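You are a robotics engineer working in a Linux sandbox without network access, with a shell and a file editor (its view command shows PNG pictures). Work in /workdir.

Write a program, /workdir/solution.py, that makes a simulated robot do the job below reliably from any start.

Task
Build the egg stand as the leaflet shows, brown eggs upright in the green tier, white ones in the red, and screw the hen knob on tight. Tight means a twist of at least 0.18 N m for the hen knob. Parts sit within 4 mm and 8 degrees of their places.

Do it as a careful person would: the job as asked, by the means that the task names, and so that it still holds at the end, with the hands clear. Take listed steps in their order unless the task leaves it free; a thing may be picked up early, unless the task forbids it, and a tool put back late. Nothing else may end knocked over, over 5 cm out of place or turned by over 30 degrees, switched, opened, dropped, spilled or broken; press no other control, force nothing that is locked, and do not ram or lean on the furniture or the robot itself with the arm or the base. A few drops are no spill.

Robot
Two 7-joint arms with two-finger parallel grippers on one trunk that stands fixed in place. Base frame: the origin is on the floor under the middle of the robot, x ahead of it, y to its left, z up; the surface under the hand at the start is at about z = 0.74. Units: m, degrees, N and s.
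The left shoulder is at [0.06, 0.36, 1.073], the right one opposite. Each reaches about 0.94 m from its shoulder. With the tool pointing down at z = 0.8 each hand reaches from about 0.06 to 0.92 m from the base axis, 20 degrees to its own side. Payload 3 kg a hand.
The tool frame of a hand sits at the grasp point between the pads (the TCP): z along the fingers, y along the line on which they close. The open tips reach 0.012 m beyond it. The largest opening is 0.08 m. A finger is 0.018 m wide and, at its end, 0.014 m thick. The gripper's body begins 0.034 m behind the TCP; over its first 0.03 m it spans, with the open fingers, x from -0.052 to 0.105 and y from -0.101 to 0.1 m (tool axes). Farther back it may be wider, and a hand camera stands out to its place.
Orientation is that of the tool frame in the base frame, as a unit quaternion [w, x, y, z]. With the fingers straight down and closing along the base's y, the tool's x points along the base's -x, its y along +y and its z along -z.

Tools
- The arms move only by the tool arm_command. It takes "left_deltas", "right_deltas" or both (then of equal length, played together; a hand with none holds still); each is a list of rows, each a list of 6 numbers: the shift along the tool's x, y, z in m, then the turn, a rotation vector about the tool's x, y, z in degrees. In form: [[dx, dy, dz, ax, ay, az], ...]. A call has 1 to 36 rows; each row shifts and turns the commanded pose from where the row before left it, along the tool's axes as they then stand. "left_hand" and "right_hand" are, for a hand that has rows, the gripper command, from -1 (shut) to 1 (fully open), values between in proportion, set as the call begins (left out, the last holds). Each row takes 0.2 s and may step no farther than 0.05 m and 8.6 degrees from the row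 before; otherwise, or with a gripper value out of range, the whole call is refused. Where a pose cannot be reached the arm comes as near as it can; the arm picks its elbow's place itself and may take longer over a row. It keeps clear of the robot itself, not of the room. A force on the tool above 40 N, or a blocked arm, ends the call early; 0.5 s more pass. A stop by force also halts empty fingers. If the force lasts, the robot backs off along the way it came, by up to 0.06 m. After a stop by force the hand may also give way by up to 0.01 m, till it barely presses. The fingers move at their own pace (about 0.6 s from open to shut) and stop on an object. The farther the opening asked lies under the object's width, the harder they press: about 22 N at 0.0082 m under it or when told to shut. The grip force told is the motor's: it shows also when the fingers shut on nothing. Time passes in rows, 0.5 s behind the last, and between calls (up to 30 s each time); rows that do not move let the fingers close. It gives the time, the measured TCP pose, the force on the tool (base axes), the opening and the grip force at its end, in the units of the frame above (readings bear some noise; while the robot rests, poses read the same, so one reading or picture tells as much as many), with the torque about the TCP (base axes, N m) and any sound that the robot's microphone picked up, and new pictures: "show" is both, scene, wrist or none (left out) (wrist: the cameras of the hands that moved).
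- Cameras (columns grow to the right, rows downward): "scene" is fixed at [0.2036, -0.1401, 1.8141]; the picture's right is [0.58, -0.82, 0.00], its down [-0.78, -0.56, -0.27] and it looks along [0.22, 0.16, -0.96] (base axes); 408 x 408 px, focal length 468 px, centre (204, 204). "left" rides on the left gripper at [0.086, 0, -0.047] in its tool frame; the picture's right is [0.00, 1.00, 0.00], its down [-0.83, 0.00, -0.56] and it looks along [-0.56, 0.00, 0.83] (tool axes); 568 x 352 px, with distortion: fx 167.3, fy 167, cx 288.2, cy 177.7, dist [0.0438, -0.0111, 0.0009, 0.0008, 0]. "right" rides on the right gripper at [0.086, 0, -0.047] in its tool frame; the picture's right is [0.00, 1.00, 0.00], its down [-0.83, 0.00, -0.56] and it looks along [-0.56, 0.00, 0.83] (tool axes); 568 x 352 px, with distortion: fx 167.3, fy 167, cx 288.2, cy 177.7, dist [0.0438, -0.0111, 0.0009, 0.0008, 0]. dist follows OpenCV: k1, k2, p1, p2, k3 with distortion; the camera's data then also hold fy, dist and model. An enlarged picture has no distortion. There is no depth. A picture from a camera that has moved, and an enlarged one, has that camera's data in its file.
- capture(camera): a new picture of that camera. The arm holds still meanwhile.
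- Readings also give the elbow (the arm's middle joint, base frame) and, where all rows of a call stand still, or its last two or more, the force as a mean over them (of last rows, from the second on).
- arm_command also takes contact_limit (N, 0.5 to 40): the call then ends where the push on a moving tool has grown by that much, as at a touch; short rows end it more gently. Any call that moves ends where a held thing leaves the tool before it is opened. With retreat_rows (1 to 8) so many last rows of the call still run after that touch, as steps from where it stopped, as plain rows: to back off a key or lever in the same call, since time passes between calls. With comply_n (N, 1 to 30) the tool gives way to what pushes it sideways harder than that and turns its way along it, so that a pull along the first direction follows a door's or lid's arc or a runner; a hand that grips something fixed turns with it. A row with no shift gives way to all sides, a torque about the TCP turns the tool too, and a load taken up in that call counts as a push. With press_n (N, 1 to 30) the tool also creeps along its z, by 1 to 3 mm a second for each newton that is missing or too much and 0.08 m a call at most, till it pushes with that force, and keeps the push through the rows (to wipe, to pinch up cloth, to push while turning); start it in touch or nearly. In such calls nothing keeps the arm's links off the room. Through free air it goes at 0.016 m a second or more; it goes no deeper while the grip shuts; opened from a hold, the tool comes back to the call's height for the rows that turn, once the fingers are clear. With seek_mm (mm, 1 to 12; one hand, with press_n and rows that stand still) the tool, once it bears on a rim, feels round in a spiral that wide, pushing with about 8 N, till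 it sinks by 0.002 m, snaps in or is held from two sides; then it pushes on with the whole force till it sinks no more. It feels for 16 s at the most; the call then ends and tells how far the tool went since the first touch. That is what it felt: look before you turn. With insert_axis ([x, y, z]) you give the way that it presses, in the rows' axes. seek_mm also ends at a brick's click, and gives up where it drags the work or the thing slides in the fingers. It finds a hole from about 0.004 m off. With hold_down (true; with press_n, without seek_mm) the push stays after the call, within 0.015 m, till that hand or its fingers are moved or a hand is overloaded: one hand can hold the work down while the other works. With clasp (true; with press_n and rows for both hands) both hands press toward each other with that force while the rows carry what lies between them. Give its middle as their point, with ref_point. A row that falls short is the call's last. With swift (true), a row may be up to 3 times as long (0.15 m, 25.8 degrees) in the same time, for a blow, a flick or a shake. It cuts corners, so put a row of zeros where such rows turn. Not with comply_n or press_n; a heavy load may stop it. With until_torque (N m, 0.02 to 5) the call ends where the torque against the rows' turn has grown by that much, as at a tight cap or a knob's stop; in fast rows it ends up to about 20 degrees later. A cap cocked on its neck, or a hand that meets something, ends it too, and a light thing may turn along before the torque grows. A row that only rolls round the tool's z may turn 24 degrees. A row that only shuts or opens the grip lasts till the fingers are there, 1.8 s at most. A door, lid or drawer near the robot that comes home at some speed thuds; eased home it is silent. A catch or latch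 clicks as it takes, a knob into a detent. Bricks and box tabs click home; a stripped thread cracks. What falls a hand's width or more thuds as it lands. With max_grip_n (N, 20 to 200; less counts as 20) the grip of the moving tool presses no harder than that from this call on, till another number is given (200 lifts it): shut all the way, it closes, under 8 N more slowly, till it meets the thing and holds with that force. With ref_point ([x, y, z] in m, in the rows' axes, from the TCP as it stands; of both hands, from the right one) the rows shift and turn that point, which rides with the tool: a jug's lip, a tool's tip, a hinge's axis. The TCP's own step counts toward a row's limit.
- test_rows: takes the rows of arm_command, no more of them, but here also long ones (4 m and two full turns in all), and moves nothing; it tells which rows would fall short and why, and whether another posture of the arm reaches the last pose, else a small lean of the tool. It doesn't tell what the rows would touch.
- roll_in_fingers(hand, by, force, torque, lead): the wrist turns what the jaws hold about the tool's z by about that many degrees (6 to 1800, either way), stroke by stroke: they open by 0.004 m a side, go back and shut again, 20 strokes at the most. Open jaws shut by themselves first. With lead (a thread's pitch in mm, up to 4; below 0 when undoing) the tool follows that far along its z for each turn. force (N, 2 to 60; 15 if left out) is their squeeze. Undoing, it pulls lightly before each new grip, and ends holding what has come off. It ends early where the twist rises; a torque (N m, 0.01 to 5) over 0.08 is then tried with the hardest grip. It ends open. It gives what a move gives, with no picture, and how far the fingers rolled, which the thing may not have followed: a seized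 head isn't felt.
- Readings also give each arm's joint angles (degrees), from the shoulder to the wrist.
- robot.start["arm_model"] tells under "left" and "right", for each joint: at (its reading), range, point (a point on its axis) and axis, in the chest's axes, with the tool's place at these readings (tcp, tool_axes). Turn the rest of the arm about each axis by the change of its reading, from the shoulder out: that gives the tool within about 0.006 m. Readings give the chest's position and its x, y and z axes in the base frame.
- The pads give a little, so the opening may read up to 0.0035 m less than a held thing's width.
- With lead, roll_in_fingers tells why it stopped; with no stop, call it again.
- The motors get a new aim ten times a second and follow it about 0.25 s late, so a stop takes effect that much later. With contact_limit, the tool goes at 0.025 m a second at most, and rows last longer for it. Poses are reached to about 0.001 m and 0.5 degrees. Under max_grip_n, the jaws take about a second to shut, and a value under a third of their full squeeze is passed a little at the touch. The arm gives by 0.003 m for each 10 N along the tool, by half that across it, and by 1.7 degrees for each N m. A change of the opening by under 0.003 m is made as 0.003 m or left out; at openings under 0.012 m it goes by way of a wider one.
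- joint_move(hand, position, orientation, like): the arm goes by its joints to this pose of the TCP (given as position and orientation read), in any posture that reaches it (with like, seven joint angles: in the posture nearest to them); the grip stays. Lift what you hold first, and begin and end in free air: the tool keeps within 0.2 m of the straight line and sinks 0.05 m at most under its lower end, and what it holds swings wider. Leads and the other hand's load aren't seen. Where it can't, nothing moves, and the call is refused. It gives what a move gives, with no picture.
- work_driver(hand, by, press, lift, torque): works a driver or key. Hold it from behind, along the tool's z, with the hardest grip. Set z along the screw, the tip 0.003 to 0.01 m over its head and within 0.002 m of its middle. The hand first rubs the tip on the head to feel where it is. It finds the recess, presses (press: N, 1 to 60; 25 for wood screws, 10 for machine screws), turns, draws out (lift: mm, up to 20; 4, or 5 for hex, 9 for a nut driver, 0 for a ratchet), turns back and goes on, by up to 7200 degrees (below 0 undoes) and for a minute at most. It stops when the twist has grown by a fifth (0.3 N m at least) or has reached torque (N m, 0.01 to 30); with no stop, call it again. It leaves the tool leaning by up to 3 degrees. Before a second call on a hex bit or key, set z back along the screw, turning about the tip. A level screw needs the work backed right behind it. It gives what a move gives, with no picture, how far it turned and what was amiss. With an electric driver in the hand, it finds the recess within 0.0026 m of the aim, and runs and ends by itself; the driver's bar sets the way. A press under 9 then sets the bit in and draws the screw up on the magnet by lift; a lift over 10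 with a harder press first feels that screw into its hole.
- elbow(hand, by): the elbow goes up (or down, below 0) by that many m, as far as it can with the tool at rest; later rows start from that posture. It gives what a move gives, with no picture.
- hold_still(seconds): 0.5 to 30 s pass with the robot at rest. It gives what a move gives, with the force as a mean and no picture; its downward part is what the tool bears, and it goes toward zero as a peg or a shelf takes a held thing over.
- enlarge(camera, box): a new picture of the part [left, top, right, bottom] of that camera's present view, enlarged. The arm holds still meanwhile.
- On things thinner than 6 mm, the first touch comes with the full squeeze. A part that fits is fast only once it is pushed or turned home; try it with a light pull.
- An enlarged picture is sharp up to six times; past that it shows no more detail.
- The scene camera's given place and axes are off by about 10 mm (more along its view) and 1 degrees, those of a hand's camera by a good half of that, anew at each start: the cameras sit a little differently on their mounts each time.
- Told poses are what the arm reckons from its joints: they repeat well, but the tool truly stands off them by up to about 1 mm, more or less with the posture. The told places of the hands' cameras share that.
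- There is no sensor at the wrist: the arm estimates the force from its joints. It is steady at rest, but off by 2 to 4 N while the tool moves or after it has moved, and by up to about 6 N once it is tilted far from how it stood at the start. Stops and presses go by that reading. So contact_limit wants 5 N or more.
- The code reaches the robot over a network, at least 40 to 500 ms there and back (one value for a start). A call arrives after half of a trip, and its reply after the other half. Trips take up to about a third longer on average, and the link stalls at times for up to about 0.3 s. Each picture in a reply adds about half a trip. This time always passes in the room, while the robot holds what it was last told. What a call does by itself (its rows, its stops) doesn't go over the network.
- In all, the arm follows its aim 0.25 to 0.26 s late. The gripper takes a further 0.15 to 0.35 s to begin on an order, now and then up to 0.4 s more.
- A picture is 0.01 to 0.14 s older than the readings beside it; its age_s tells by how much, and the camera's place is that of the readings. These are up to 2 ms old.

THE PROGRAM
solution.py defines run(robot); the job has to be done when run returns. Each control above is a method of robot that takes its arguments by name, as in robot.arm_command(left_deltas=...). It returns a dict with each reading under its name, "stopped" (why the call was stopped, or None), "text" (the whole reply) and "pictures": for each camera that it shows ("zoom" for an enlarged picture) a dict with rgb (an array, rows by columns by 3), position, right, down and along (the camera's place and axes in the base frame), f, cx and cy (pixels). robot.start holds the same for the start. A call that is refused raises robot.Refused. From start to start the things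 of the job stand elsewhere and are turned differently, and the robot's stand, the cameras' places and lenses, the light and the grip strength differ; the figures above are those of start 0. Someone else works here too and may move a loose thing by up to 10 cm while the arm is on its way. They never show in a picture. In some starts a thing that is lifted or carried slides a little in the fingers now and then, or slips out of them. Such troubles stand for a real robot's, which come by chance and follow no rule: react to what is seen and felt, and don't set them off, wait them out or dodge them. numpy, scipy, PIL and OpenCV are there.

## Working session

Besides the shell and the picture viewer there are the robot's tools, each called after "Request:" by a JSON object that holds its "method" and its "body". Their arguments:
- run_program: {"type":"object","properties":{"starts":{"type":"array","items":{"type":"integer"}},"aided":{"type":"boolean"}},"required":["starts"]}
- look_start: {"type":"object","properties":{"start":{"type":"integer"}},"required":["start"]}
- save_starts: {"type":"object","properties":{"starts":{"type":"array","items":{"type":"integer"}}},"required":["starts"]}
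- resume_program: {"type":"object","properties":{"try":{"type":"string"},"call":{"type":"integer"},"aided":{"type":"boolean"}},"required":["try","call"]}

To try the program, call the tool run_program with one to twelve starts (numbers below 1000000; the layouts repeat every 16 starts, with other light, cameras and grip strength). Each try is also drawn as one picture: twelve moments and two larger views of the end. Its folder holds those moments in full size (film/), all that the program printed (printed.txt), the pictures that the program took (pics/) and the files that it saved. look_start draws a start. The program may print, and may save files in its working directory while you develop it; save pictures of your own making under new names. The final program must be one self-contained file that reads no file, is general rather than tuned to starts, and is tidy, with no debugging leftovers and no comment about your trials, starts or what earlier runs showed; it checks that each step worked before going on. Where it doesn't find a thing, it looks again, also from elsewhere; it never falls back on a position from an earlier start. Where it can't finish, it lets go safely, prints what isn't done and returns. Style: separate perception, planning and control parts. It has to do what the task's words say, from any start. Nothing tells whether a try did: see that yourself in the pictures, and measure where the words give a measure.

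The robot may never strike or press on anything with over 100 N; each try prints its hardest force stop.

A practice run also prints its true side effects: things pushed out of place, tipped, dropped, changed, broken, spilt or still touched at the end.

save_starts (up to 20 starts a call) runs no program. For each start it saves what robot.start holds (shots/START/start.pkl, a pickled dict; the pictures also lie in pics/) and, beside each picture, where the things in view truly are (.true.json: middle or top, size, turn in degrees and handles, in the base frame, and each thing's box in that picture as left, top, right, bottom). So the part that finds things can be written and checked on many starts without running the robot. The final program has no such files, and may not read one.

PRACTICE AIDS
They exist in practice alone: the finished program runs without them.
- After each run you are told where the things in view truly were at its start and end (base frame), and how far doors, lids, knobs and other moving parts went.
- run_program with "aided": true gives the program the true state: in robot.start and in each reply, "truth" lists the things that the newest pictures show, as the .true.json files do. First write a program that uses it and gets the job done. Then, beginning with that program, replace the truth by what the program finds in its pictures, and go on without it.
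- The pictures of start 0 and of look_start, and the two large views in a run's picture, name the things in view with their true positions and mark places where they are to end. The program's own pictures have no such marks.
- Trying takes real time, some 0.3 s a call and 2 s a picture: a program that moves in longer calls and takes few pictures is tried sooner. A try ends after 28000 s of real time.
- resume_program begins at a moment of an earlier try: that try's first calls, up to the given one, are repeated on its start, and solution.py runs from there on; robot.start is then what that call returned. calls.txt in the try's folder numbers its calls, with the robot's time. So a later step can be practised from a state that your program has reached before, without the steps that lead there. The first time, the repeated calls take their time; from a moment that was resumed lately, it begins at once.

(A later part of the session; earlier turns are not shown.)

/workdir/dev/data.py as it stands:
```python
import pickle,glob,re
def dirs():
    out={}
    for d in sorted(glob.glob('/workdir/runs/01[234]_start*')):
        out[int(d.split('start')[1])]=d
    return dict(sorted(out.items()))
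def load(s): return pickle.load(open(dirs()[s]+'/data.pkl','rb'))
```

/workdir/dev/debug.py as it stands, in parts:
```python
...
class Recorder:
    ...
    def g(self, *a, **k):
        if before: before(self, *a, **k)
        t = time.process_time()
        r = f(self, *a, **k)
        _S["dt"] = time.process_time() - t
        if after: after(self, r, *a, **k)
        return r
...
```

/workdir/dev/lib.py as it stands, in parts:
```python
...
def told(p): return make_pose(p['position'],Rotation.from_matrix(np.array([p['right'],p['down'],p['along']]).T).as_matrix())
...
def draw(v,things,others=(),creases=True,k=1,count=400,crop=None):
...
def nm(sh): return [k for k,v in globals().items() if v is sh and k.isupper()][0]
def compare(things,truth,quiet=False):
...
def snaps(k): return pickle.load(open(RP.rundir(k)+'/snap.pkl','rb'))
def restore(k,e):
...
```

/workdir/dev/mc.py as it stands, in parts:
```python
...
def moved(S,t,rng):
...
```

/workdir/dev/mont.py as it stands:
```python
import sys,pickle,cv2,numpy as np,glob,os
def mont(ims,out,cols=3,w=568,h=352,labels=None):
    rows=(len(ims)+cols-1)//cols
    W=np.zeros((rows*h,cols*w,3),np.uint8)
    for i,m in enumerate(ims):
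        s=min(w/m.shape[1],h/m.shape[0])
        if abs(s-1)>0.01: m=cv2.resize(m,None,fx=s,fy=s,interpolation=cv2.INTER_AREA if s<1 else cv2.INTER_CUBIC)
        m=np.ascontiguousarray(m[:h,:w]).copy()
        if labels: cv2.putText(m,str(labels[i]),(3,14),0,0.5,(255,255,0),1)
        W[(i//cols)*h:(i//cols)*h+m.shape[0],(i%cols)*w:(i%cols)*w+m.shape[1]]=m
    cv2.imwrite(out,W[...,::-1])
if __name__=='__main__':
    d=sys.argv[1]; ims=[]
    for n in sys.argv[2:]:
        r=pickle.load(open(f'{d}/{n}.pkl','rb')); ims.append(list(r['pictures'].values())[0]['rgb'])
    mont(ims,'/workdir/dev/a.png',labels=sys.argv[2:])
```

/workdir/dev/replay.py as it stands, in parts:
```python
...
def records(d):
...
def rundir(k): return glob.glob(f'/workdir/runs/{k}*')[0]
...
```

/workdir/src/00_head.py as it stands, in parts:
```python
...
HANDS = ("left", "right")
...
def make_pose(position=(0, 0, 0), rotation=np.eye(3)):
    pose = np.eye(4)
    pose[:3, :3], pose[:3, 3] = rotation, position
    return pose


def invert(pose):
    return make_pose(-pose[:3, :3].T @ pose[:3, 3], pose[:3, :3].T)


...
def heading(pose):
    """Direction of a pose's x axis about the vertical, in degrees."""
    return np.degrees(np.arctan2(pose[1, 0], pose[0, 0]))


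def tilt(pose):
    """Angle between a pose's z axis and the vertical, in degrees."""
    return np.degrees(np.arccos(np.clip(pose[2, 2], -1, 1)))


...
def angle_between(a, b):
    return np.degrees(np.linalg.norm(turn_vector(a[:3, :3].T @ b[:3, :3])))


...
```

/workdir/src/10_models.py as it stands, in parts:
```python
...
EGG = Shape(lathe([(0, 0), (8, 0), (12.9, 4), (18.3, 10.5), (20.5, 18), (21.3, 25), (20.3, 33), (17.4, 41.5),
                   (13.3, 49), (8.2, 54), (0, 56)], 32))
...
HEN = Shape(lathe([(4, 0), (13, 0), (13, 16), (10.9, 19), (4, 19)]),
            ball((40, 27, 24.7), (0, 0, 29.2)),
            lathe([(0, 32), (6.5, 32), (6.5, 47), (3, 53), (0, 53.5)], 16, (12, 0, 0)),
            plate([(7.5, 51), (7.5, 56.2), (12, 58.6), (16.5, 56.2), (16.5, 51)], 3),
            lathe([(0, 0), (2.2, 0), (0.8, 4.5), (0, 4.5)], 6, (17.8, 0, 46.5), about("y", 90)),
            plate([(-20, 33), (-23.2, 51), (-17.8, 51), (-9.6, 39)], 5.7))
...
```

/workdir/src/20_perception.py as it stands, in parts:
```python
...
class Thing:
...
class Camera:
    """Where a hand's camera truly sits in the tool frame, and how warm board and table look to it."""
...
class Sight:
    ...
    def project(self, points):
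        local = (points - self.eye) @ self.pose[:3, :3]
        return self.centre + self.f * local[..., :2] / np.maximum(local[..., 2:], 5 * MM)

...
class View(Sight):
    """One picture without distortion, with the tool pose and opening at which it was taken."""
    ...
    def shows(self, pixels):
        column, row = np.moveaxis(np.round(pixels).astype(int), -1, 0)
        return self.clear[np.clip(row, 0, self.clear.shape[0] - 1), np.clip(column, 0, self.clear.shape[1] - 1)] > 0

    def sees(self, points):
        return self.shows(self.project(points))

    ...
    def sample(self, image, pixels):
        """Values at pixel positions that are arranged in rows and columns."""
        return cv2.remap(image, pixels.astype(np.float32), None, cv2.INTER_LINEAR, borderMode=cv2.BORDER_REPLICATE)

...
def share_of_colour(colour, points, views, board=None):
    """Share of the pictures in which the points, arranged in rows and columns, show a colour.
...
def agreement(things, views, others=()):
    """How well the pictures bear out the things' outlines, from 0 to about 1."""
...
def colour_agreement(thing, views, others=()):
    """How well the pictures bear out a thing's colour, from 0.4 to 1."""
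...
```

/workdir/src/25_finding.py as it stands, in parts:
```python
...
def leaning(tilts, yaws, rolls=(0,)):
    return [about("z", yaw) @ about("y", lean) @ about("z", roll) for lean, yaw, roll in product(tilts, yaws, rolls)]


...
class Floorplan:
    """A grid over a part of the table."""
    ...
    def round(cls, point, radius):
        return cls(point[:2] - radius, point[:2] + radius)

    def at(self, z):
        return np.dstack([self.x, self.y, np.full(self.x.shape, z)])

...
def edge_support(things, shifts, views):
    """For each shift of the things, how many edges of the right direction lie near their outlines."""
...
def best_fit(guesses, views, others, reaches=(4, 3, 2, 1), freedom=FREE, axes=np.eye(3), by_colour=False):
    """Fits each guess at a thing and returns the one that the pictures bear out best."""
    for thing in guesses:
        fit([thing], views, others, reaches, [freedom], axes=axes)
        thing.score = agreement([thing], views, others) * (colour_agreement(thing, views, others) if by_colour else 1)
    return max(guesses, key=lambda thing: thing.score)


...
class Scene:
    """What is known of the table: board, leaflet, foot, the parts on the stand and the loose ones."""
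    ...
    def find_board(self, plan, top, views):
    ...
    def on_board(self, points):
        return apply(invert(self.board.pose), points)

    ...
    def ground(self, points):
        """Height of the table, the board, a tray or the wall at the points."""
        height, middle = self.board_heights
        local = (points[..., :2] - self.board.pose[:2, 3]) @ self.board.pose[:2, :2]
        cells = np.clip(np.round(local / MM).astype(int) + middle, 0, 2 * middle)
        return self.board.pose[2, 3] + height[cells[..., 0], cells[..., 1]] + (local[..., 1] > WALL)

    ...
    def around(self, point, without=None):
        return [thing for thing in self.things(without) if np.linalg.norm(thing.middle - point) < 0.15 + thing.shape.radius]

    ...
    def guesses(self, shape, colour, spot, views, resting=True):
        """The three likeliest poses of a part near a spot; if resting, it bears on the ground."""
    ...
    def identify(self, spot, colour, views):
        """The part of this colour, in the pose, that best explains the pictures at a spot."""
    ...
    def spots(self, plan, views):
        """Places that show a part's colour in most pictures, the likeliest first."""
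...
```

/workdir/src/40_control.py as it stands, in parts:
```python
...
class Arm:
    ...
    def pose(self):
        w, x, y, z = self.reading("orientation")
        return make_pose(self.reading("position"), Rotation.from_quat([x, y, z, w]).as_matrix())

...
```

```bash
cd /workdir && cat > dev/t25.py <<'E'
from lib import *
k='023_start75'
ims=[]
for n in (366,370,548):
    S,(V,plan),e=restore(k,(n,'update'))
    T=[t for t in e['truth'] if t['name']=='breakfast egg' and t['centre'][2]<0.79]
    for t in T:
        c=np.array(t['centre'])
        if not all(v.sees(c) for v in V): continue
        if np.linalg.norm(c[:2]-[plan.x.mean(),plan.y.mean()])>0.03: continue
        egg=Thing(EGG,make_pose(c-EGG.middle),'white'); o=[x for x in S.around(c) if np.linalg.norm(x.middle-c)>0.02 or x.shape is not EGG]
        print(n,c,t['tilt'],'true agreement',[round(agreement([egg],[v],o),2) for v in V],'col',colour_agreement(egg,V,o))
        for v in V: ims.append(draw(v,[egg],o,False,1,60))
        b=best_fit([egg.moved(egg.pose)],V,o,by_colour=True); print('  fit',(b.middle-c)*1000,tilt(b.pose),b.score)
        print('  guesses',[(round(tilt(g.pose)),round(g.score,2),((g.middle-c)*1000).round()) for g in S.guesses(EGG,'white',c,V)])
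        print('  spots',[((s-c)*1000).round() for s,col in S.spots(plan,V) if col=='white'])
        print('  warmth',[(cam.board_warmth,cam.table_warmth) for cam in S.cameras])
mont(ims,'/workdir/dev/a.png',cols=2)
E
OMP_NUM_THREADS=1 python dev/t25.py
```

```text
366 [0.58 0.07 0.78] 0 true agreement [np.float64(0.66), np.float64(0.75)] col 1
  fit [-0.23 -0.08  0.37] 0.6651623201268628 0.8280849384025701
  guesses [(90, np.float64(0.22), array([-3.,  6.,  4.])), (90, np.float64(0.22), array([3., 9., 1.])), (45, np.float64(0.22), array([-3.,  6.,  5.]))]
  spots [array([-4., -1., 12.]), array([64., 35., 12.]), array([ 32., -25.,  12.]), array([72., -1., -6.]), array([ -0., -33.,  -6.]), array([-56.,  23.,  12.]), array([-68.,   3.,  -6.]), array([-72.,  -1., -24.]), array([-68.,  -1., -24.]), array([ -0., -41., -24.]), array([-12., -85.,  -6.]), array([-56.,  59.,  12.]), array([-56., -65., -24.]), array([ 68.,  -5., -24.]), array([ -16., -101.,  -24.]), array([ 52., -61., -24.]), array([ 56., -45.,  -6.]), array([-32., -41.,  12.]), array([-52., -53.,  -6.]), array([-32., -13.,  -6.]), array([ 36., -37.,  -6.]), array([-4., 31., -6.]), array([36., 27., -6.]), array([ 32.,  19., -24.])]
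  warmth [(np.float32(0.12801962), np.float32(0.24335395)), (np.float32(0.14730486), np.float32(0.25575325))]
370 [0.66 0.11 0.78] 0 true agreement [np.float64(0.81), np.float64(0.52)] col 1
  fit [-0.36  0.43  0.57] 0.5989103865205709 0.8498000788444886
  guesses [(45, np.float64(0.22), array([3., 3., 5.])), (90, np.float64(0.2), array([3., 3., 1.])), (90, np.float64(0.2), array([-3.,  6.,  4.]))]
  spots [array([-7., -4., 12.]), array([ 33., -28.,  12.]), array([  1., -36.,  -6.]), array([-23., -56.,  12.]), array([  1., -36., -24.]), array([  5., -56.,  12.]), array([ 65., -24.,  12.]), array([69., -0., 12.]), array([ -7., -84.,  -6.]), array([73., -4., -6.]), array([ -15., -104.,  -24.]), array([  13., -100.,  -24.]), array([-51.,   4.,  12.]), array([-75.,  -4.,  -6.]), array([-59., -72., -24.]), array([ 65., -64., -24.]), array([-3., 32., -6.]), array([ 33., -24.,  -6.])]
  warmth [(np.float32(0.12801962), np.float32(0.24335395)), (np.float32(0.14730486), np.float32(0.25575325))]
548 [0.58 0.07 0.78] 4 true agreement [np.float64(0.5), np.float64(0.54)] col 1
  fit [-0.61  0.33  0.23] 4.624374265402599 0.8290185943484767
  guesses [(90, np.float64(0.2), array([3., 9., 1.])), (90, np.float64(0.2), array([ 3., -0.,  1.])), (90, np.float64(0.19), array([-6.,  9.,  8.]))]
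  spots [array([-4., -0., 12.]), array([ 32., -24.,  12.]), array([-68.,   4.,  -6.]), array([  0., -32.,  -6.]), array([-56.,  24.,  12.]), array([64., -0., -6.]), array([ -8., -84.,  -6.]), array([-72.,  -0., -24.]), array([64., 20., 12.]), array([  0., -40., -24.]), array([36., 36., 12.]), array([ -16., -104.,  -24.]), array([ 60., -48.,  -6.]), array([ -28., -104.,   -6.]), array([-60., -64., -24.]), array([ 64., -20.,  12.]), array([ 52., -60., -24.]), array([-56., -48.,  -6.]), array([-20.,  48.,  12.]), array([ 60.,  -4., -24.]), array([-4., 32., -6.]), array([ 32., -24.,  -6.])]
  warmth [(np.float32(0.12801962), np.float32(0.24335395)), (np.float32(0.14730486), np.float32(0.25575325))]
```

View /workdir/dev/a.png

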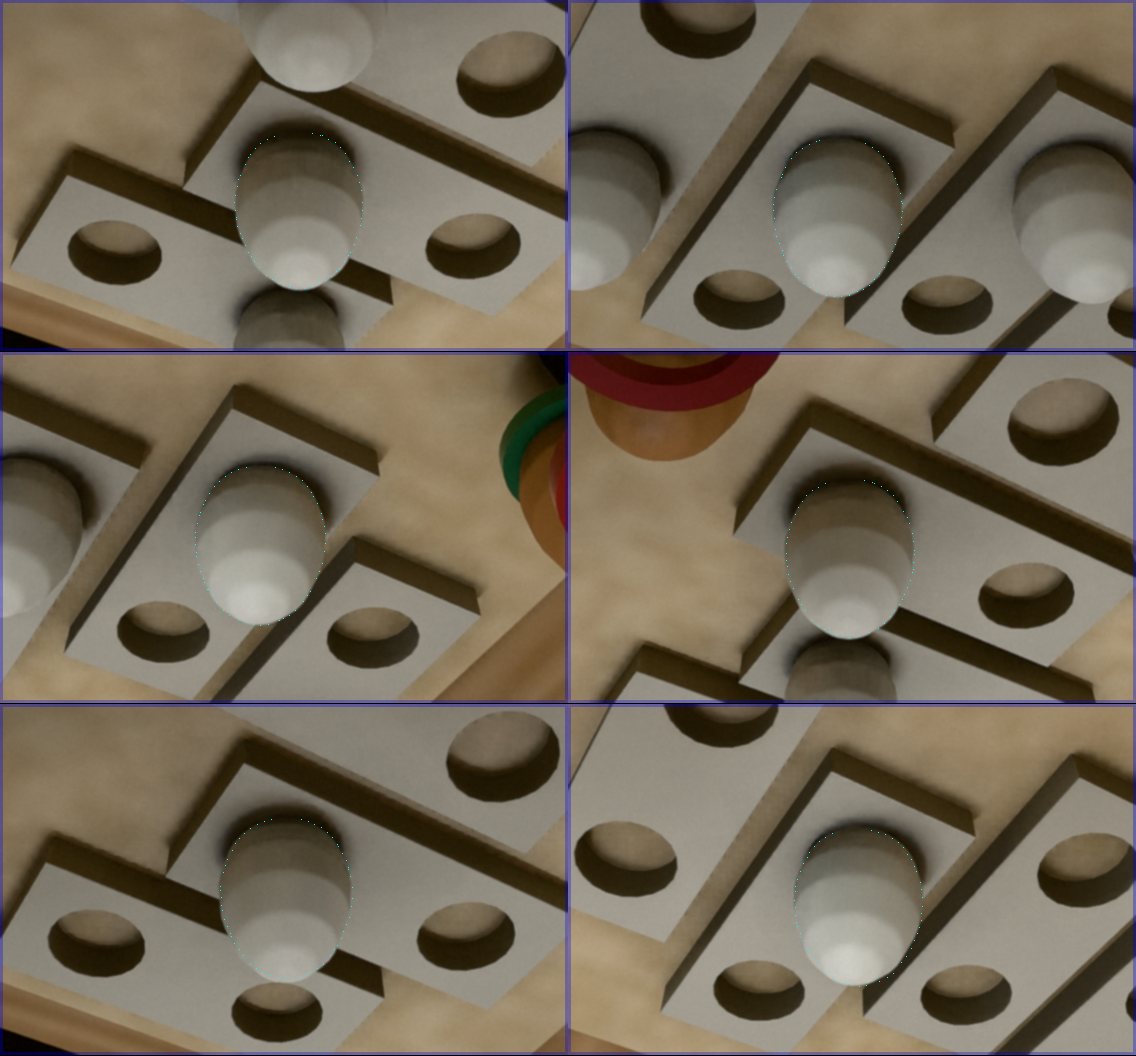

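```bash
cd /workdir && cat > dev/t26.py <<'E'
from lib import *
k='023_start74'
ims=[]
for e in [e for e in snaps(k) if e['name']=='update' and e['n']<150]:
    T=[t for t in e['truth'] or [] if t['name']=='hen knob']
    if not T: continue
    t=T[0]; c=np.array(t['centre'])
    S,(V,plan),e=restore(k,e)
    if not V or not (plan.x.min()<c[0]<plan.x.max() and plan.y.min()<c[1]<plan.y.max()): continue
    print(e['n'],c,t['tilt'],t['yaw'],[v.sees(c) for v in V],[(nm(x.shape),round(x.score,2)) for x in S.loose if np.linalg.norm(x.middle-c)<0.04])
    sp=[s for s,col in S.spots(plan,V) if col=='white' and np.linalg.norm(s-c)<0.04]
    print('  spots',[((s-c)*1000).round() for s in sp])
    for s in [c]+sp[:2]:
        b=S.identify(s,'white',V); print('   ident',nm(b.shape),((b.middle-c)*1000).round(),round(tilt(b.pose)),round(b.score,2),round(colour_agreement(b,V,S.around(c)),2))
        if s is c: ims+=[draw(v,[b],[],False,2,100,crop=60) for v in V]
print([(cam.board_warmth,cam.table_warmth) for cam in S.cameras])
mont(ims[:12],'/workdir/dev/a.png',cols=4)
E
OMP_NUM_THREADS=1 python dev/t26.py; grep -nE "search|missing|TROUBLE" runs/023_start74/log.txt | cut -c1-160 | head -12
```

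```text
57 [0.45 0.08 0.76] 89 -85.0 [np.True_, np.True_] []
  spots [array([ 2.,  5., -5.]), array([ 2.,  5., 13.]), array([-22.,  -7.,  31.]), array([ 18., -15.,  31.])]
   ident HEN [-4. -8. 12.] 89 0.43 1
   ident HEN [ 1. -1.  7.] 81 0.43 1
   ident HEN [ -5. -10.  15.] 94 0.42 1
61 [0.45 0.08 0.76] 89 -85.0 [np.True_, np.True_] []
  spots [array([ 6.,  5., -5.]), array([-14.,   5.,  13.])]
   ident HEN [-7. -3.  8.] 87 0.51 1
   ident HEN [-5. -1.  7.] 85 0.41 1
   ident EGG [-24.  -1.  10.] 42 0.5 1
69 [0.45 0.08 0.76] 89 -85.0 [np.True_, np.True_] []
  spots [array([ 4.,  8., -5.]), array([-0.,  4., 13.])]
   ident HEN [-3. -7.  9.] 88 0.43 1
   ident HEN [-2. -6.  8.] 89 0.44 1
   ident EGG [ -2. -12.  23.] 86 0.44 1
94 [0.45 0.08 0.76] 89 -85.0 [np.True_, np.True_] []
  spots [array([ 8.,  3., 13.]), array([-4.,  3., -5.])]
   ident HEN [-1.  1.  5.] 86 0.46 1
   ident EGG [17.  7. 17.] 86 0.41 1
   ident HEN [-2.  1.  5.] 85 0.47 1
110 [0.45 0.08 0.76] 89 -85.0 [np.True_, np.True_] []
  spots [array([ 4.,  3., 13.]), array([  4., -21.,  31.]), array([12.,  3., -5.]), array([16., 15., 31.])]
   ident HEN [3. 7. 7.] 93 0.38 1
   ident EGG [ 8.  7. 18.] 40 0.34 1
   ident EGG [ 6. -4. 19.] 73 0.36 1
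[(np.float32(0.1581283), np.float32(0.27623507)), (np.float32(0.15875518), np.float32(0.27005172))]
5:[35 69] search
6:[152 520] missing 3 ['egg:w 0.60']
163:[412 1054] search
164:[507 1460] !!! TROUBLE no free way for the left hand
189:[542 1538] search
190:[641 1975] !!! TROUBLE no free way for the left hand
232:[697 2094] search
233:[798 2499] !!! TROUBLE no free way for the left hand
241:[802 2516] search
242:[900 2891] !!! TROUBLE no free way for the left hand
250:[904 2905] search
251:[1006 3257] !!! TROUBLE no free way for the left hand
```

View /workdir/dev/a.png

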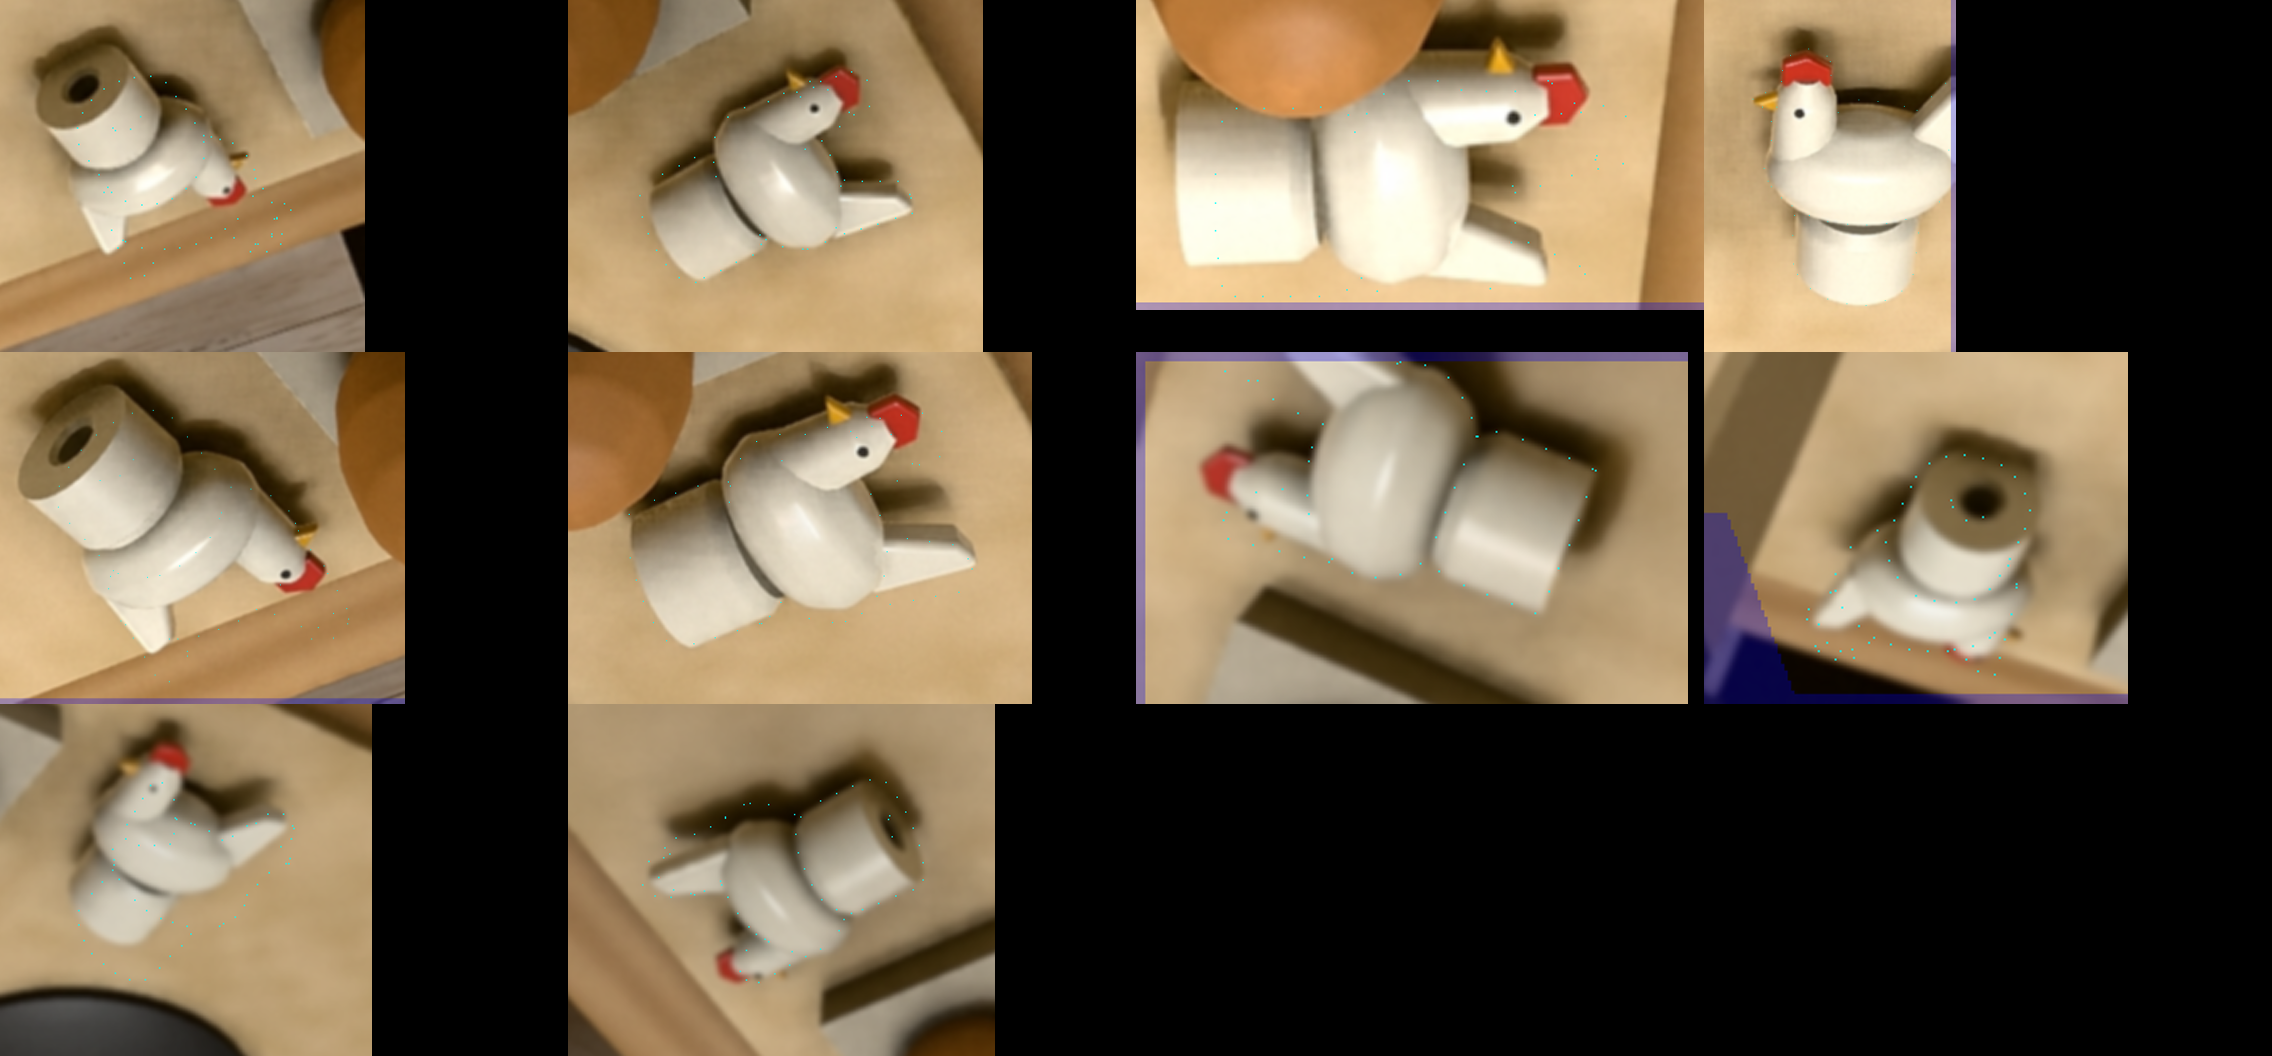

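```bash
cd /workdir && cat > dev/t26.py <<'E'
from lib import *
k='023_start74'
ims=[]
for n in (57,61,94):
    S,(V,plan),e=restore(k,(n,'update'))
    t=[t for t in e['truth'] if t['name']=='hen knob'][0]; c=np.array(t['centre'])
    print(n,'ground',S.ground(c)*1000,S.on_board(c)*1000,S.board.pose[:3,3]*1000,heading(S.board.pose),[ (x['centre'],x['yaw']) for x in e['truth'] if 'board' in x['name']])
    G=[Thing(HEN,make_pose(c-R@HEN.middle,R),'white') for R in leaning([90],range(0,360,15),(90,270))]
    sup=[edge_support([g],np.zeros((1,3)),V)[0] for g in G]
    G=[G[i] for i in np.argsort(sup)[::-1][:4]]
    b=best_fit(G,V,S.around(c),by_colour=True); print(' true',(b.middle-c)*1000,b.score,max(sup),b.pose[:3,:3].ravel())
    print('  guesses',[(round(tilt(g.pose)),round(g.score,2),((g.middle-c)*1000).round(),round(angle_between(g.pose,b.pose))) for g in S.guesses(HEN,'white',c,V)])
    ims+=[draw(v,[b,S.board],[],True,1,300) for v in V]
mont(ims[:12],'/workdir/dev/a.png',cols=2)
E
OMP_NUM_THREADS=1 python dev/t26.py
```

```text
57 ground 749.3381976838294 [-118.   -163.39   12.66] [570.11 245.31 749.34] -0.03737782231150399 [([0.57, 0.21, 0.751], -90.0)]
 true [-0.18 -0.85  0.44] 0.7348989855166865 0.2825593586605621 [ 0.07  0.03 -1.   -0.99 -0.11 -0.08 -0.12  0.99  0.02]
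  guesses [(90, np.float64(0.17), array([-3., -9., 15.]), 8), (90, np.float64(0.16), array([ 9., -3.,  9.]), 173), (90, np.float64(0.16), array([-3., -6., 12.]), 164)]
61 ground 749.3381976838294 [-118.   -163.39   12.66] [570.11 245.31 749.34] -0.03737782231150399 [([0.57, 0.21, 0.751], -90.0)]
 true [-0.54 -0.77  1.76] 0.6694432471580459 0.1442775194815836 [ 0.09  0.   -1.   -0.99 -0.06 -0.09 -0.06  1.   -0.  ]
  guesses [(90, np.float64(0.14), array([-6., -6., 11.]), 6), (90, np.float64(0.12), array([-3.,  0.,  9.]), 176), (90, np.float64(0.11), array([  0., -12.,  23.]), 178)]
94 ground 749.3381976838294 [-118.   -163.39   12.66] [570.11 245.31 749.34] -0.03737782231150399 []
 true [-1.36 -0.09  1.3 ] 0.6898241843255649 0.2561209728520288 [ 0.08  0.04 -1.   -0.99 -0.11 -0.08 -0.11  0.99  0.03]
  guesses [(90, np.float64(0.24), array([0., 3., 5.]), 52), (90, np.float64(0.21), array([ 0.,  3., 10.]), 8), (90, np.float64(0.2), array([0., 3., 7.]), 174)]
```

View /workdir/dev/a.png

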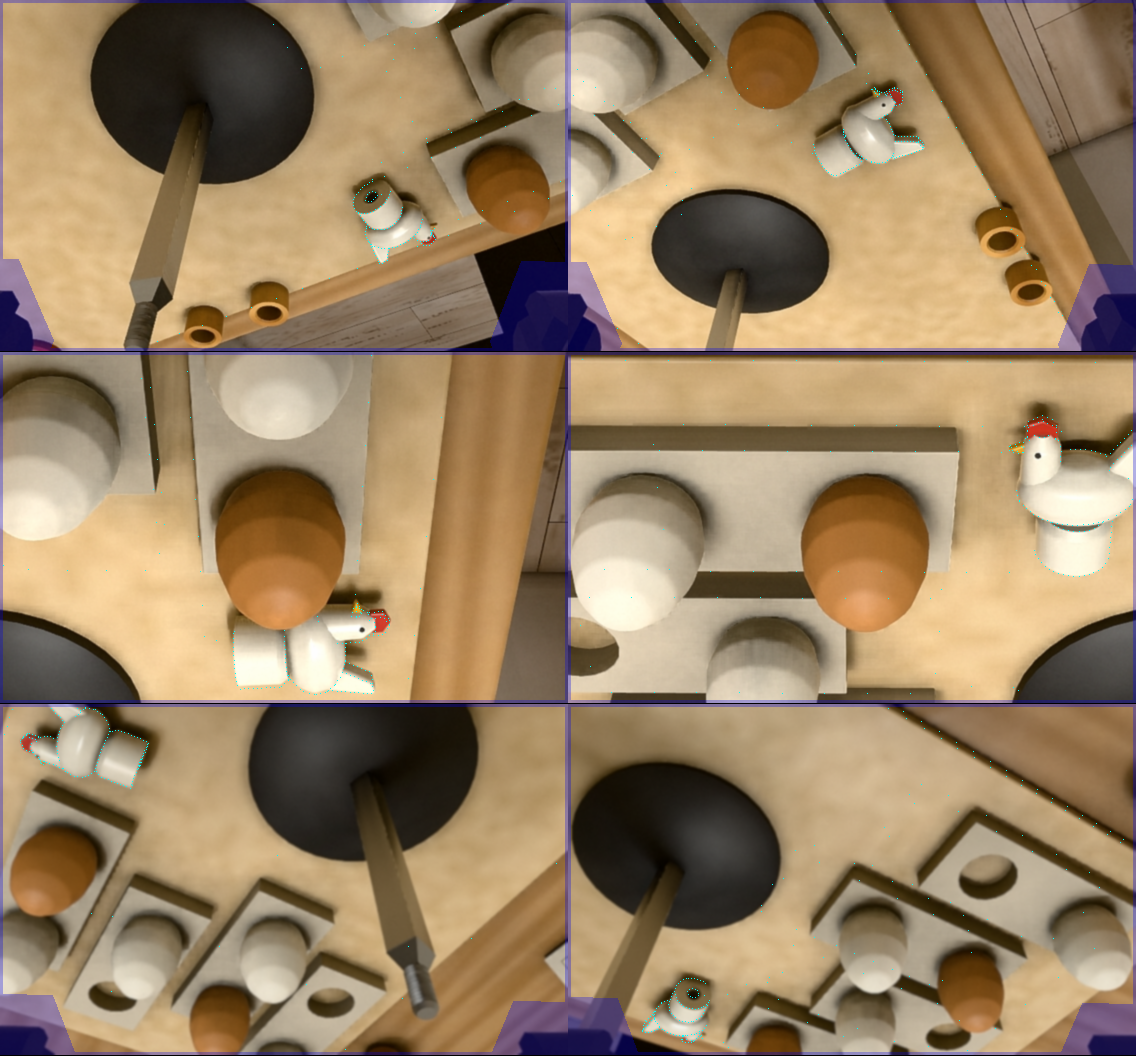

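```bash
cd /workdir && cat dev/replay.py dev/data.py; ls runs | tr '\n' ' '; ls runs/*/rec.pkl | wc -l; ls runs/013_start20 runs/014_start25
```

```text
"""python replay.py RUN [stop_call]: replays a recorded run with the present sources (or the run's own with OWN=1)."""
import sys, pickle, zlib, glob, os
def records(d):
    f = open(d + '/rec.pkl', 'rb')
    pics = iter(sorted((p for p in glob.glob(d + '/pics/*.png') if '/000_' not in p), key=lambda p: int(p.split('/')[-1].split('_')[0])))
    while True:
        try: rec = pickle.loads(zlib.decompress(pickle.load(f)))
        except EOFError: return
        if rec[0] != 'start' and isinstance(rec[2], dict):
            for k, p in (rec[2].get('pictures') or {}).items():
                rec[2]['pictures'][k] = Lazy(p, file=next(pics))
        yield rec
class Lazy(dict):
    def __getitem__(self, k):
        import cv2
        return cv2.imread(dict.__getitem__(self, 'file'))[..., ::-1].copy() if k == 'rgb' else dict.__getitem__(self, k)
class End(BaseException): pass
class Fake:
    replay = True
    class Refused(Exception): pass
    def __init__(self, d, stop=1e9):
        self.it = records(d); self.start = next(self.it)[2]; self.n = 0; self.stop = stop
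    def __getattr__(self, name):
        def call(**kw):
            self.n += 1
            if self.n > self.stop: raise End
            rec = next(self.it, None)
            if rec is None or rec[0] != name: print('diverged at', self.n, name, rec and rec[0]); raise End
            if isinstance(rec[2], str): raise self.Refused(rec[2])
            return rec[2]
        return call
def rundir(k): return glob.glob(f'/workdir/runs/{k}*')[0]
def replay(k, stop=1e9, own=True, patch=None):
    d = rundir(k); os.environ['REPLAY_LOG'] = '/tmp/replay.txt'
    G = {'__name__': '__main__'}
    src = open(d + '/solution.py').read() if own else ''.join(open(f).read() for f in sorted(glob.glob('/workdir/src/*.py'))) + open('/workdir/dev/debug.py').read()
    exec(compile(src, 'sol', 'exec'), G)
    init = G['Job'].__init__
    def keep(self, r): G['JOB'] = self; init(self, r)
    G['Job'].__init__ = keep
    if patch: patch(G)
    try: G['run'](Fake(d, stop))
    except End: pass
    return G
import pickle,glob,re
def dirs():
    out={}
    for d in sorted(glob.glob('/workdir/runs/01[234]_start*')):
        out[int(d.split('start')[1])]=d
    return dict(sorted(out.items()))
def load(s): return pickle.load(open(dirs()[s]+'/data.pkl','rb'))
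002_start1 003_start0 004_start0 005_start0 007_start0 008_start0 009_start0 010_start0 011_start0 012_start0 013_start17 013_start18 013_start19 013_start20 013_start21 013_start22 013_start23 013_start24 014_start25 014_start26 014_start27 014_start28 014_start29 014_start30 014_start31 015_start0 015_start2 016_start32 016_start35 016_start36 016_start39 016_start42 016_start44 016_start45 016_start46 017_start34 017_start48 018_start33 018_start50 019_start29 020_start52 020_start55 020_start56 020_start61 021_start0 022_start64 022_start67 022_start69 022_start70 023_start73 023_start74 023_start75 023_start76 14
runs/013_start20:
calls.txt
data.pkl
film
film.png
pics
printed.txt
solution.py

runs/014_start25:
calls.txt
data.pkl
film
film.png
pics
printed.txt
solution.py
```

```bash
cd /workdir && cat > dev/surveys.py <<'E'
"""Collects the survey pictures of all runs; evaluates Scene.__init__ on them."""
from lib import *
import os
def survey_of(k):
    d=RP.rundir(k)
    if os.path.exists(d+'/rec.pkl'):
        it=RP.records(d); st=next(it)[2]; cams={}; V=[]; truth=list(st.get('truth') or []); last=st
        for h in HANDS:
            L=st['pictures'][h]; w,x,y,z=st[f'{h}_orientation']
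            tool=make_pose(st[f'{h}_position'],Rotation.from_quat([x,y,z,w]).as_matrix())
            cams[h]=Camera(invert(tool)@told(L))
        for name,kw,r in it:
            if not isinstance(r,dict): continue
            if 'left_position' in r: last=r
            truth+=r.get('truth') or []
            if name=='capture':
                h=kw['camera']; w,x,y,z=last[f'{h}_orientation']
                V.append(View(r['pictures'][h],cams[h],make_pose(last[f'{h}_position'],Rotation.from_quat([x,y,z,w]).as_matrix()),last[f'{h}_gripper_width']))
            if len(V)==10: break
        return V,[cams[h] for h in HANDS],truth
    return None
RUNS=[d.split('/')[-1] for d in sorted(_g.glob('/workdir/runs/*')) if os.path.exists(d+'/rec.pkl')] if 0 else [d.split('/')[-2] for d in sorted(glob.glob('/workdir/runs/*/rec.pkl'))]
def board_err(S,truth):
    b=[x for x in truth if 'board' in x['name']]
    if not b: return None
    b=b[0]; return np.append((S.board.pose[:2,3]-b['centre'][:2])*1000,(heading(S.board.pose)-b['yaw']-90+180)%360-180)
if __name__=='__main__':
  for k in RUNS[int(sys.argv[1])::2]:
    V,cams,truth=survey_of(k)
    if len(V)<10: continue
    t=time.time(); S=Scene(V,cams)
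    print(k,board_err(S,truth),'agree',round(agreement([S.board],V,[S.foot]),2),[x for x in compare([S.foot,*S.loose],truth) if 'MISS' not in x] if truth else '',f'{time.time()-t:.0f}s',flush=True)
E
ls runs/*/rec.pkl | wc -l; ls runs/016_start32 runs/017_start34; export OMP_NUM_THREADS=1; python dev/surveys.py 0 > dev/o1.txt 2>&1 & OMP_NUM_THREADS=1 python dev/surveys.py 1 > dev/o2.txt 2>&1; wait; cat dev/o1.txt dev/o2.txt | sort | cut -c1-200
```

```text
14
runs/016_start32:
calls.txt
film
film.png
log.txt
pics
printed.txt
solution.py

runs/017_start34:
calls.txt
film
film.png
log.txt
pics
printed.txt
solution.py
018_start33 [-0.06  0.24 -0.01] agree 0.7 ['FOOT:d 0.00 d0.6 t0/0', 'GREEN_TIER:g 0.00 d0.8 t0/0', 'RED_TIER:r 0.00 d0.6 t0/0'] 1s
018_start50 [ 0.53  0.18 -0.08] agree 0.72 ['FOOT:d 0.00 d0.7 t0/0', 'GREEN_TIER:g 0.00 d1.4 t0/0', 'RED_TIER:r 0.00 d0.9 t0/0'] 1s
020_start52 [ 0.37  0.29 -0.15] agree 0.76 ['FOOT:d 0.00 d1.1 t0/0', 'GREEN_TIER:g 0.00 d1.4 t0/0', 'RED_TIER:r 0.00 d1.6 t0/0'] 1s
020_start55 [ 0.27  0.32 -0.04] agree 0.68 ['FOOT:d 0.00 d0.6 t0/0', 'GREEN_TIER:g 0.00 d0.7 t0/0', 'RED_TIER:r 0.00 d0.7 t0/0'] 1s
020_start56 [-0.42  1.06  0.13] agree 0.69 ['FOOT:d 0.00 d2.5 t0/0', 'GREEN_TIER:g 0.00 d3.2 t0/0', 'RED_TIER:r 0.00 d3.5 t0/0'] 1s
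020_start61 [-0.77 -0.12  0.1 ] agree 0.66 ['FOOT:d 0.00 d0.6 t0/0', 'GREEN_TIER:g 0.00 d0.8 t0/0', 'RED_TIER:r 0.00 d0.9 t0/0'] 1s
022_start64 [-0.85 -0.64  0.03] agree 0.71 ['FOOT:d 0.00 d1.0 t0/0', 'GREEN_TIER:g 0.00 d1.4 t0/0', 'RED_TIER:r 0.00 d1.1 t0/0'] 1s
022_start67 [-0.13  0.07 -0.32] agree 0.68 ['FOOT:d 0.00 d1.0 t0/0', 'GREEN_TIER:g 0.00 d1.1 t0/0', 'RED_TIER:r 0.00 d0.9 t0/0'] 1s
022_start69 [ 0.24 -0.33  0.01] agree 0.71 ['FOOT:d 0.00 d0.9 t0/0', 'GREEN_TIER:g 0.00 d0.4 t0/0', 'RED_TIER:r 0.00 d0.7 t0/0'] 1s
022_start70 [-0.64 -0.04  0.2 ] agree 0.67 ['FOOT:d 0.00 d0.5 t0/0', 'GREEN_TIER:g 0.00 d0.5 t0/0', 'RED_TIER:r 0.00 d0.7 t0/0'] 1s
023_start73 [-0.29  0.71  0.07] agree 0.77 ['FOOT:d 0.00 d1.3 t0/0', 'GREEN_TIER:g 0.00 d1.2 t0/0', 'RED_TIER:r 0.00 d1.1 t0/0'] 1s
023_start74 [ 0.   34.5  -0.02] agree 0.49 ['FOOT:d 0.00 d1.1 t0/0', 'GREEN_TIER:g 0.00 d0.3 t0/0', 'RED_TIER:r 0.00 d1.0 t0/0'] 1s
023_start75 [-0.61 38.43  0.03] agree 0.5 ['FOOT:d 0.00 d0.6 t0/0', 'GREEN_TIER:g 0.00 d0.8 t0/0', 'RED_TIER:r 0.00 d1.0 t0/0'] 1s
023_start76 [-0.12  0.12  0.02] agree 0.74 ['FOOT:d 0.00 d1.0 t0/0', 'GREEN_TIER:g 0.00 d1.0 t0/0', 'RED_TIER:r 0.00 d1.3 t0/0'] 1s
```

```bash
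cd /workdir && cat > dev/t27.py <<'E'
from surveys import *
ims=[]
for k in ('023_start74','023_start75','023_start76'):
    V,cams,truth=survey_of(k)
    S=Scene.__new__(Scene); S.cameras=cams; plan=Floorplan(); top=0.749
    S.board=S.find_board(plan,top,V); print(k,board_err(S,truth))
    rgb=np.zeros((*plan.x.shape,3)); n=np.zeros(plan.x.shape)+1e-3
    for v in V:
        px=v.project(plan.at(top)); s=v.shows(px); rgb+=v.sample(v.rgb,px)*s[...,None]; n+=s
    ims.append(cv2.resize((rgb/n[...,None]).astype('u1')[::-1,::-1],None,fx=1.6,fy=1.6))
    for c in cams: c.board_warmth=c.table_warmth-0.12
    ev=np.dstack([share_of_colour(c,plan.at(top),V) for c in ('cream','white','dark')])
    ims.append(cv2.resize((ev*255).clip(0,255).astype('u1')[::-1,::-1],None,fx=1.6,fy=1.6))
mont(ims,'/workdir/dev/a.png',cols=2)
E
OMP_NUM_THREADS=1 python dev/t27.py
```

```text
023_start74 [ 2. 30.  0.]
023_start75 [ 4. 34.  0.]
023_start76 [0. 2. 0.]
```

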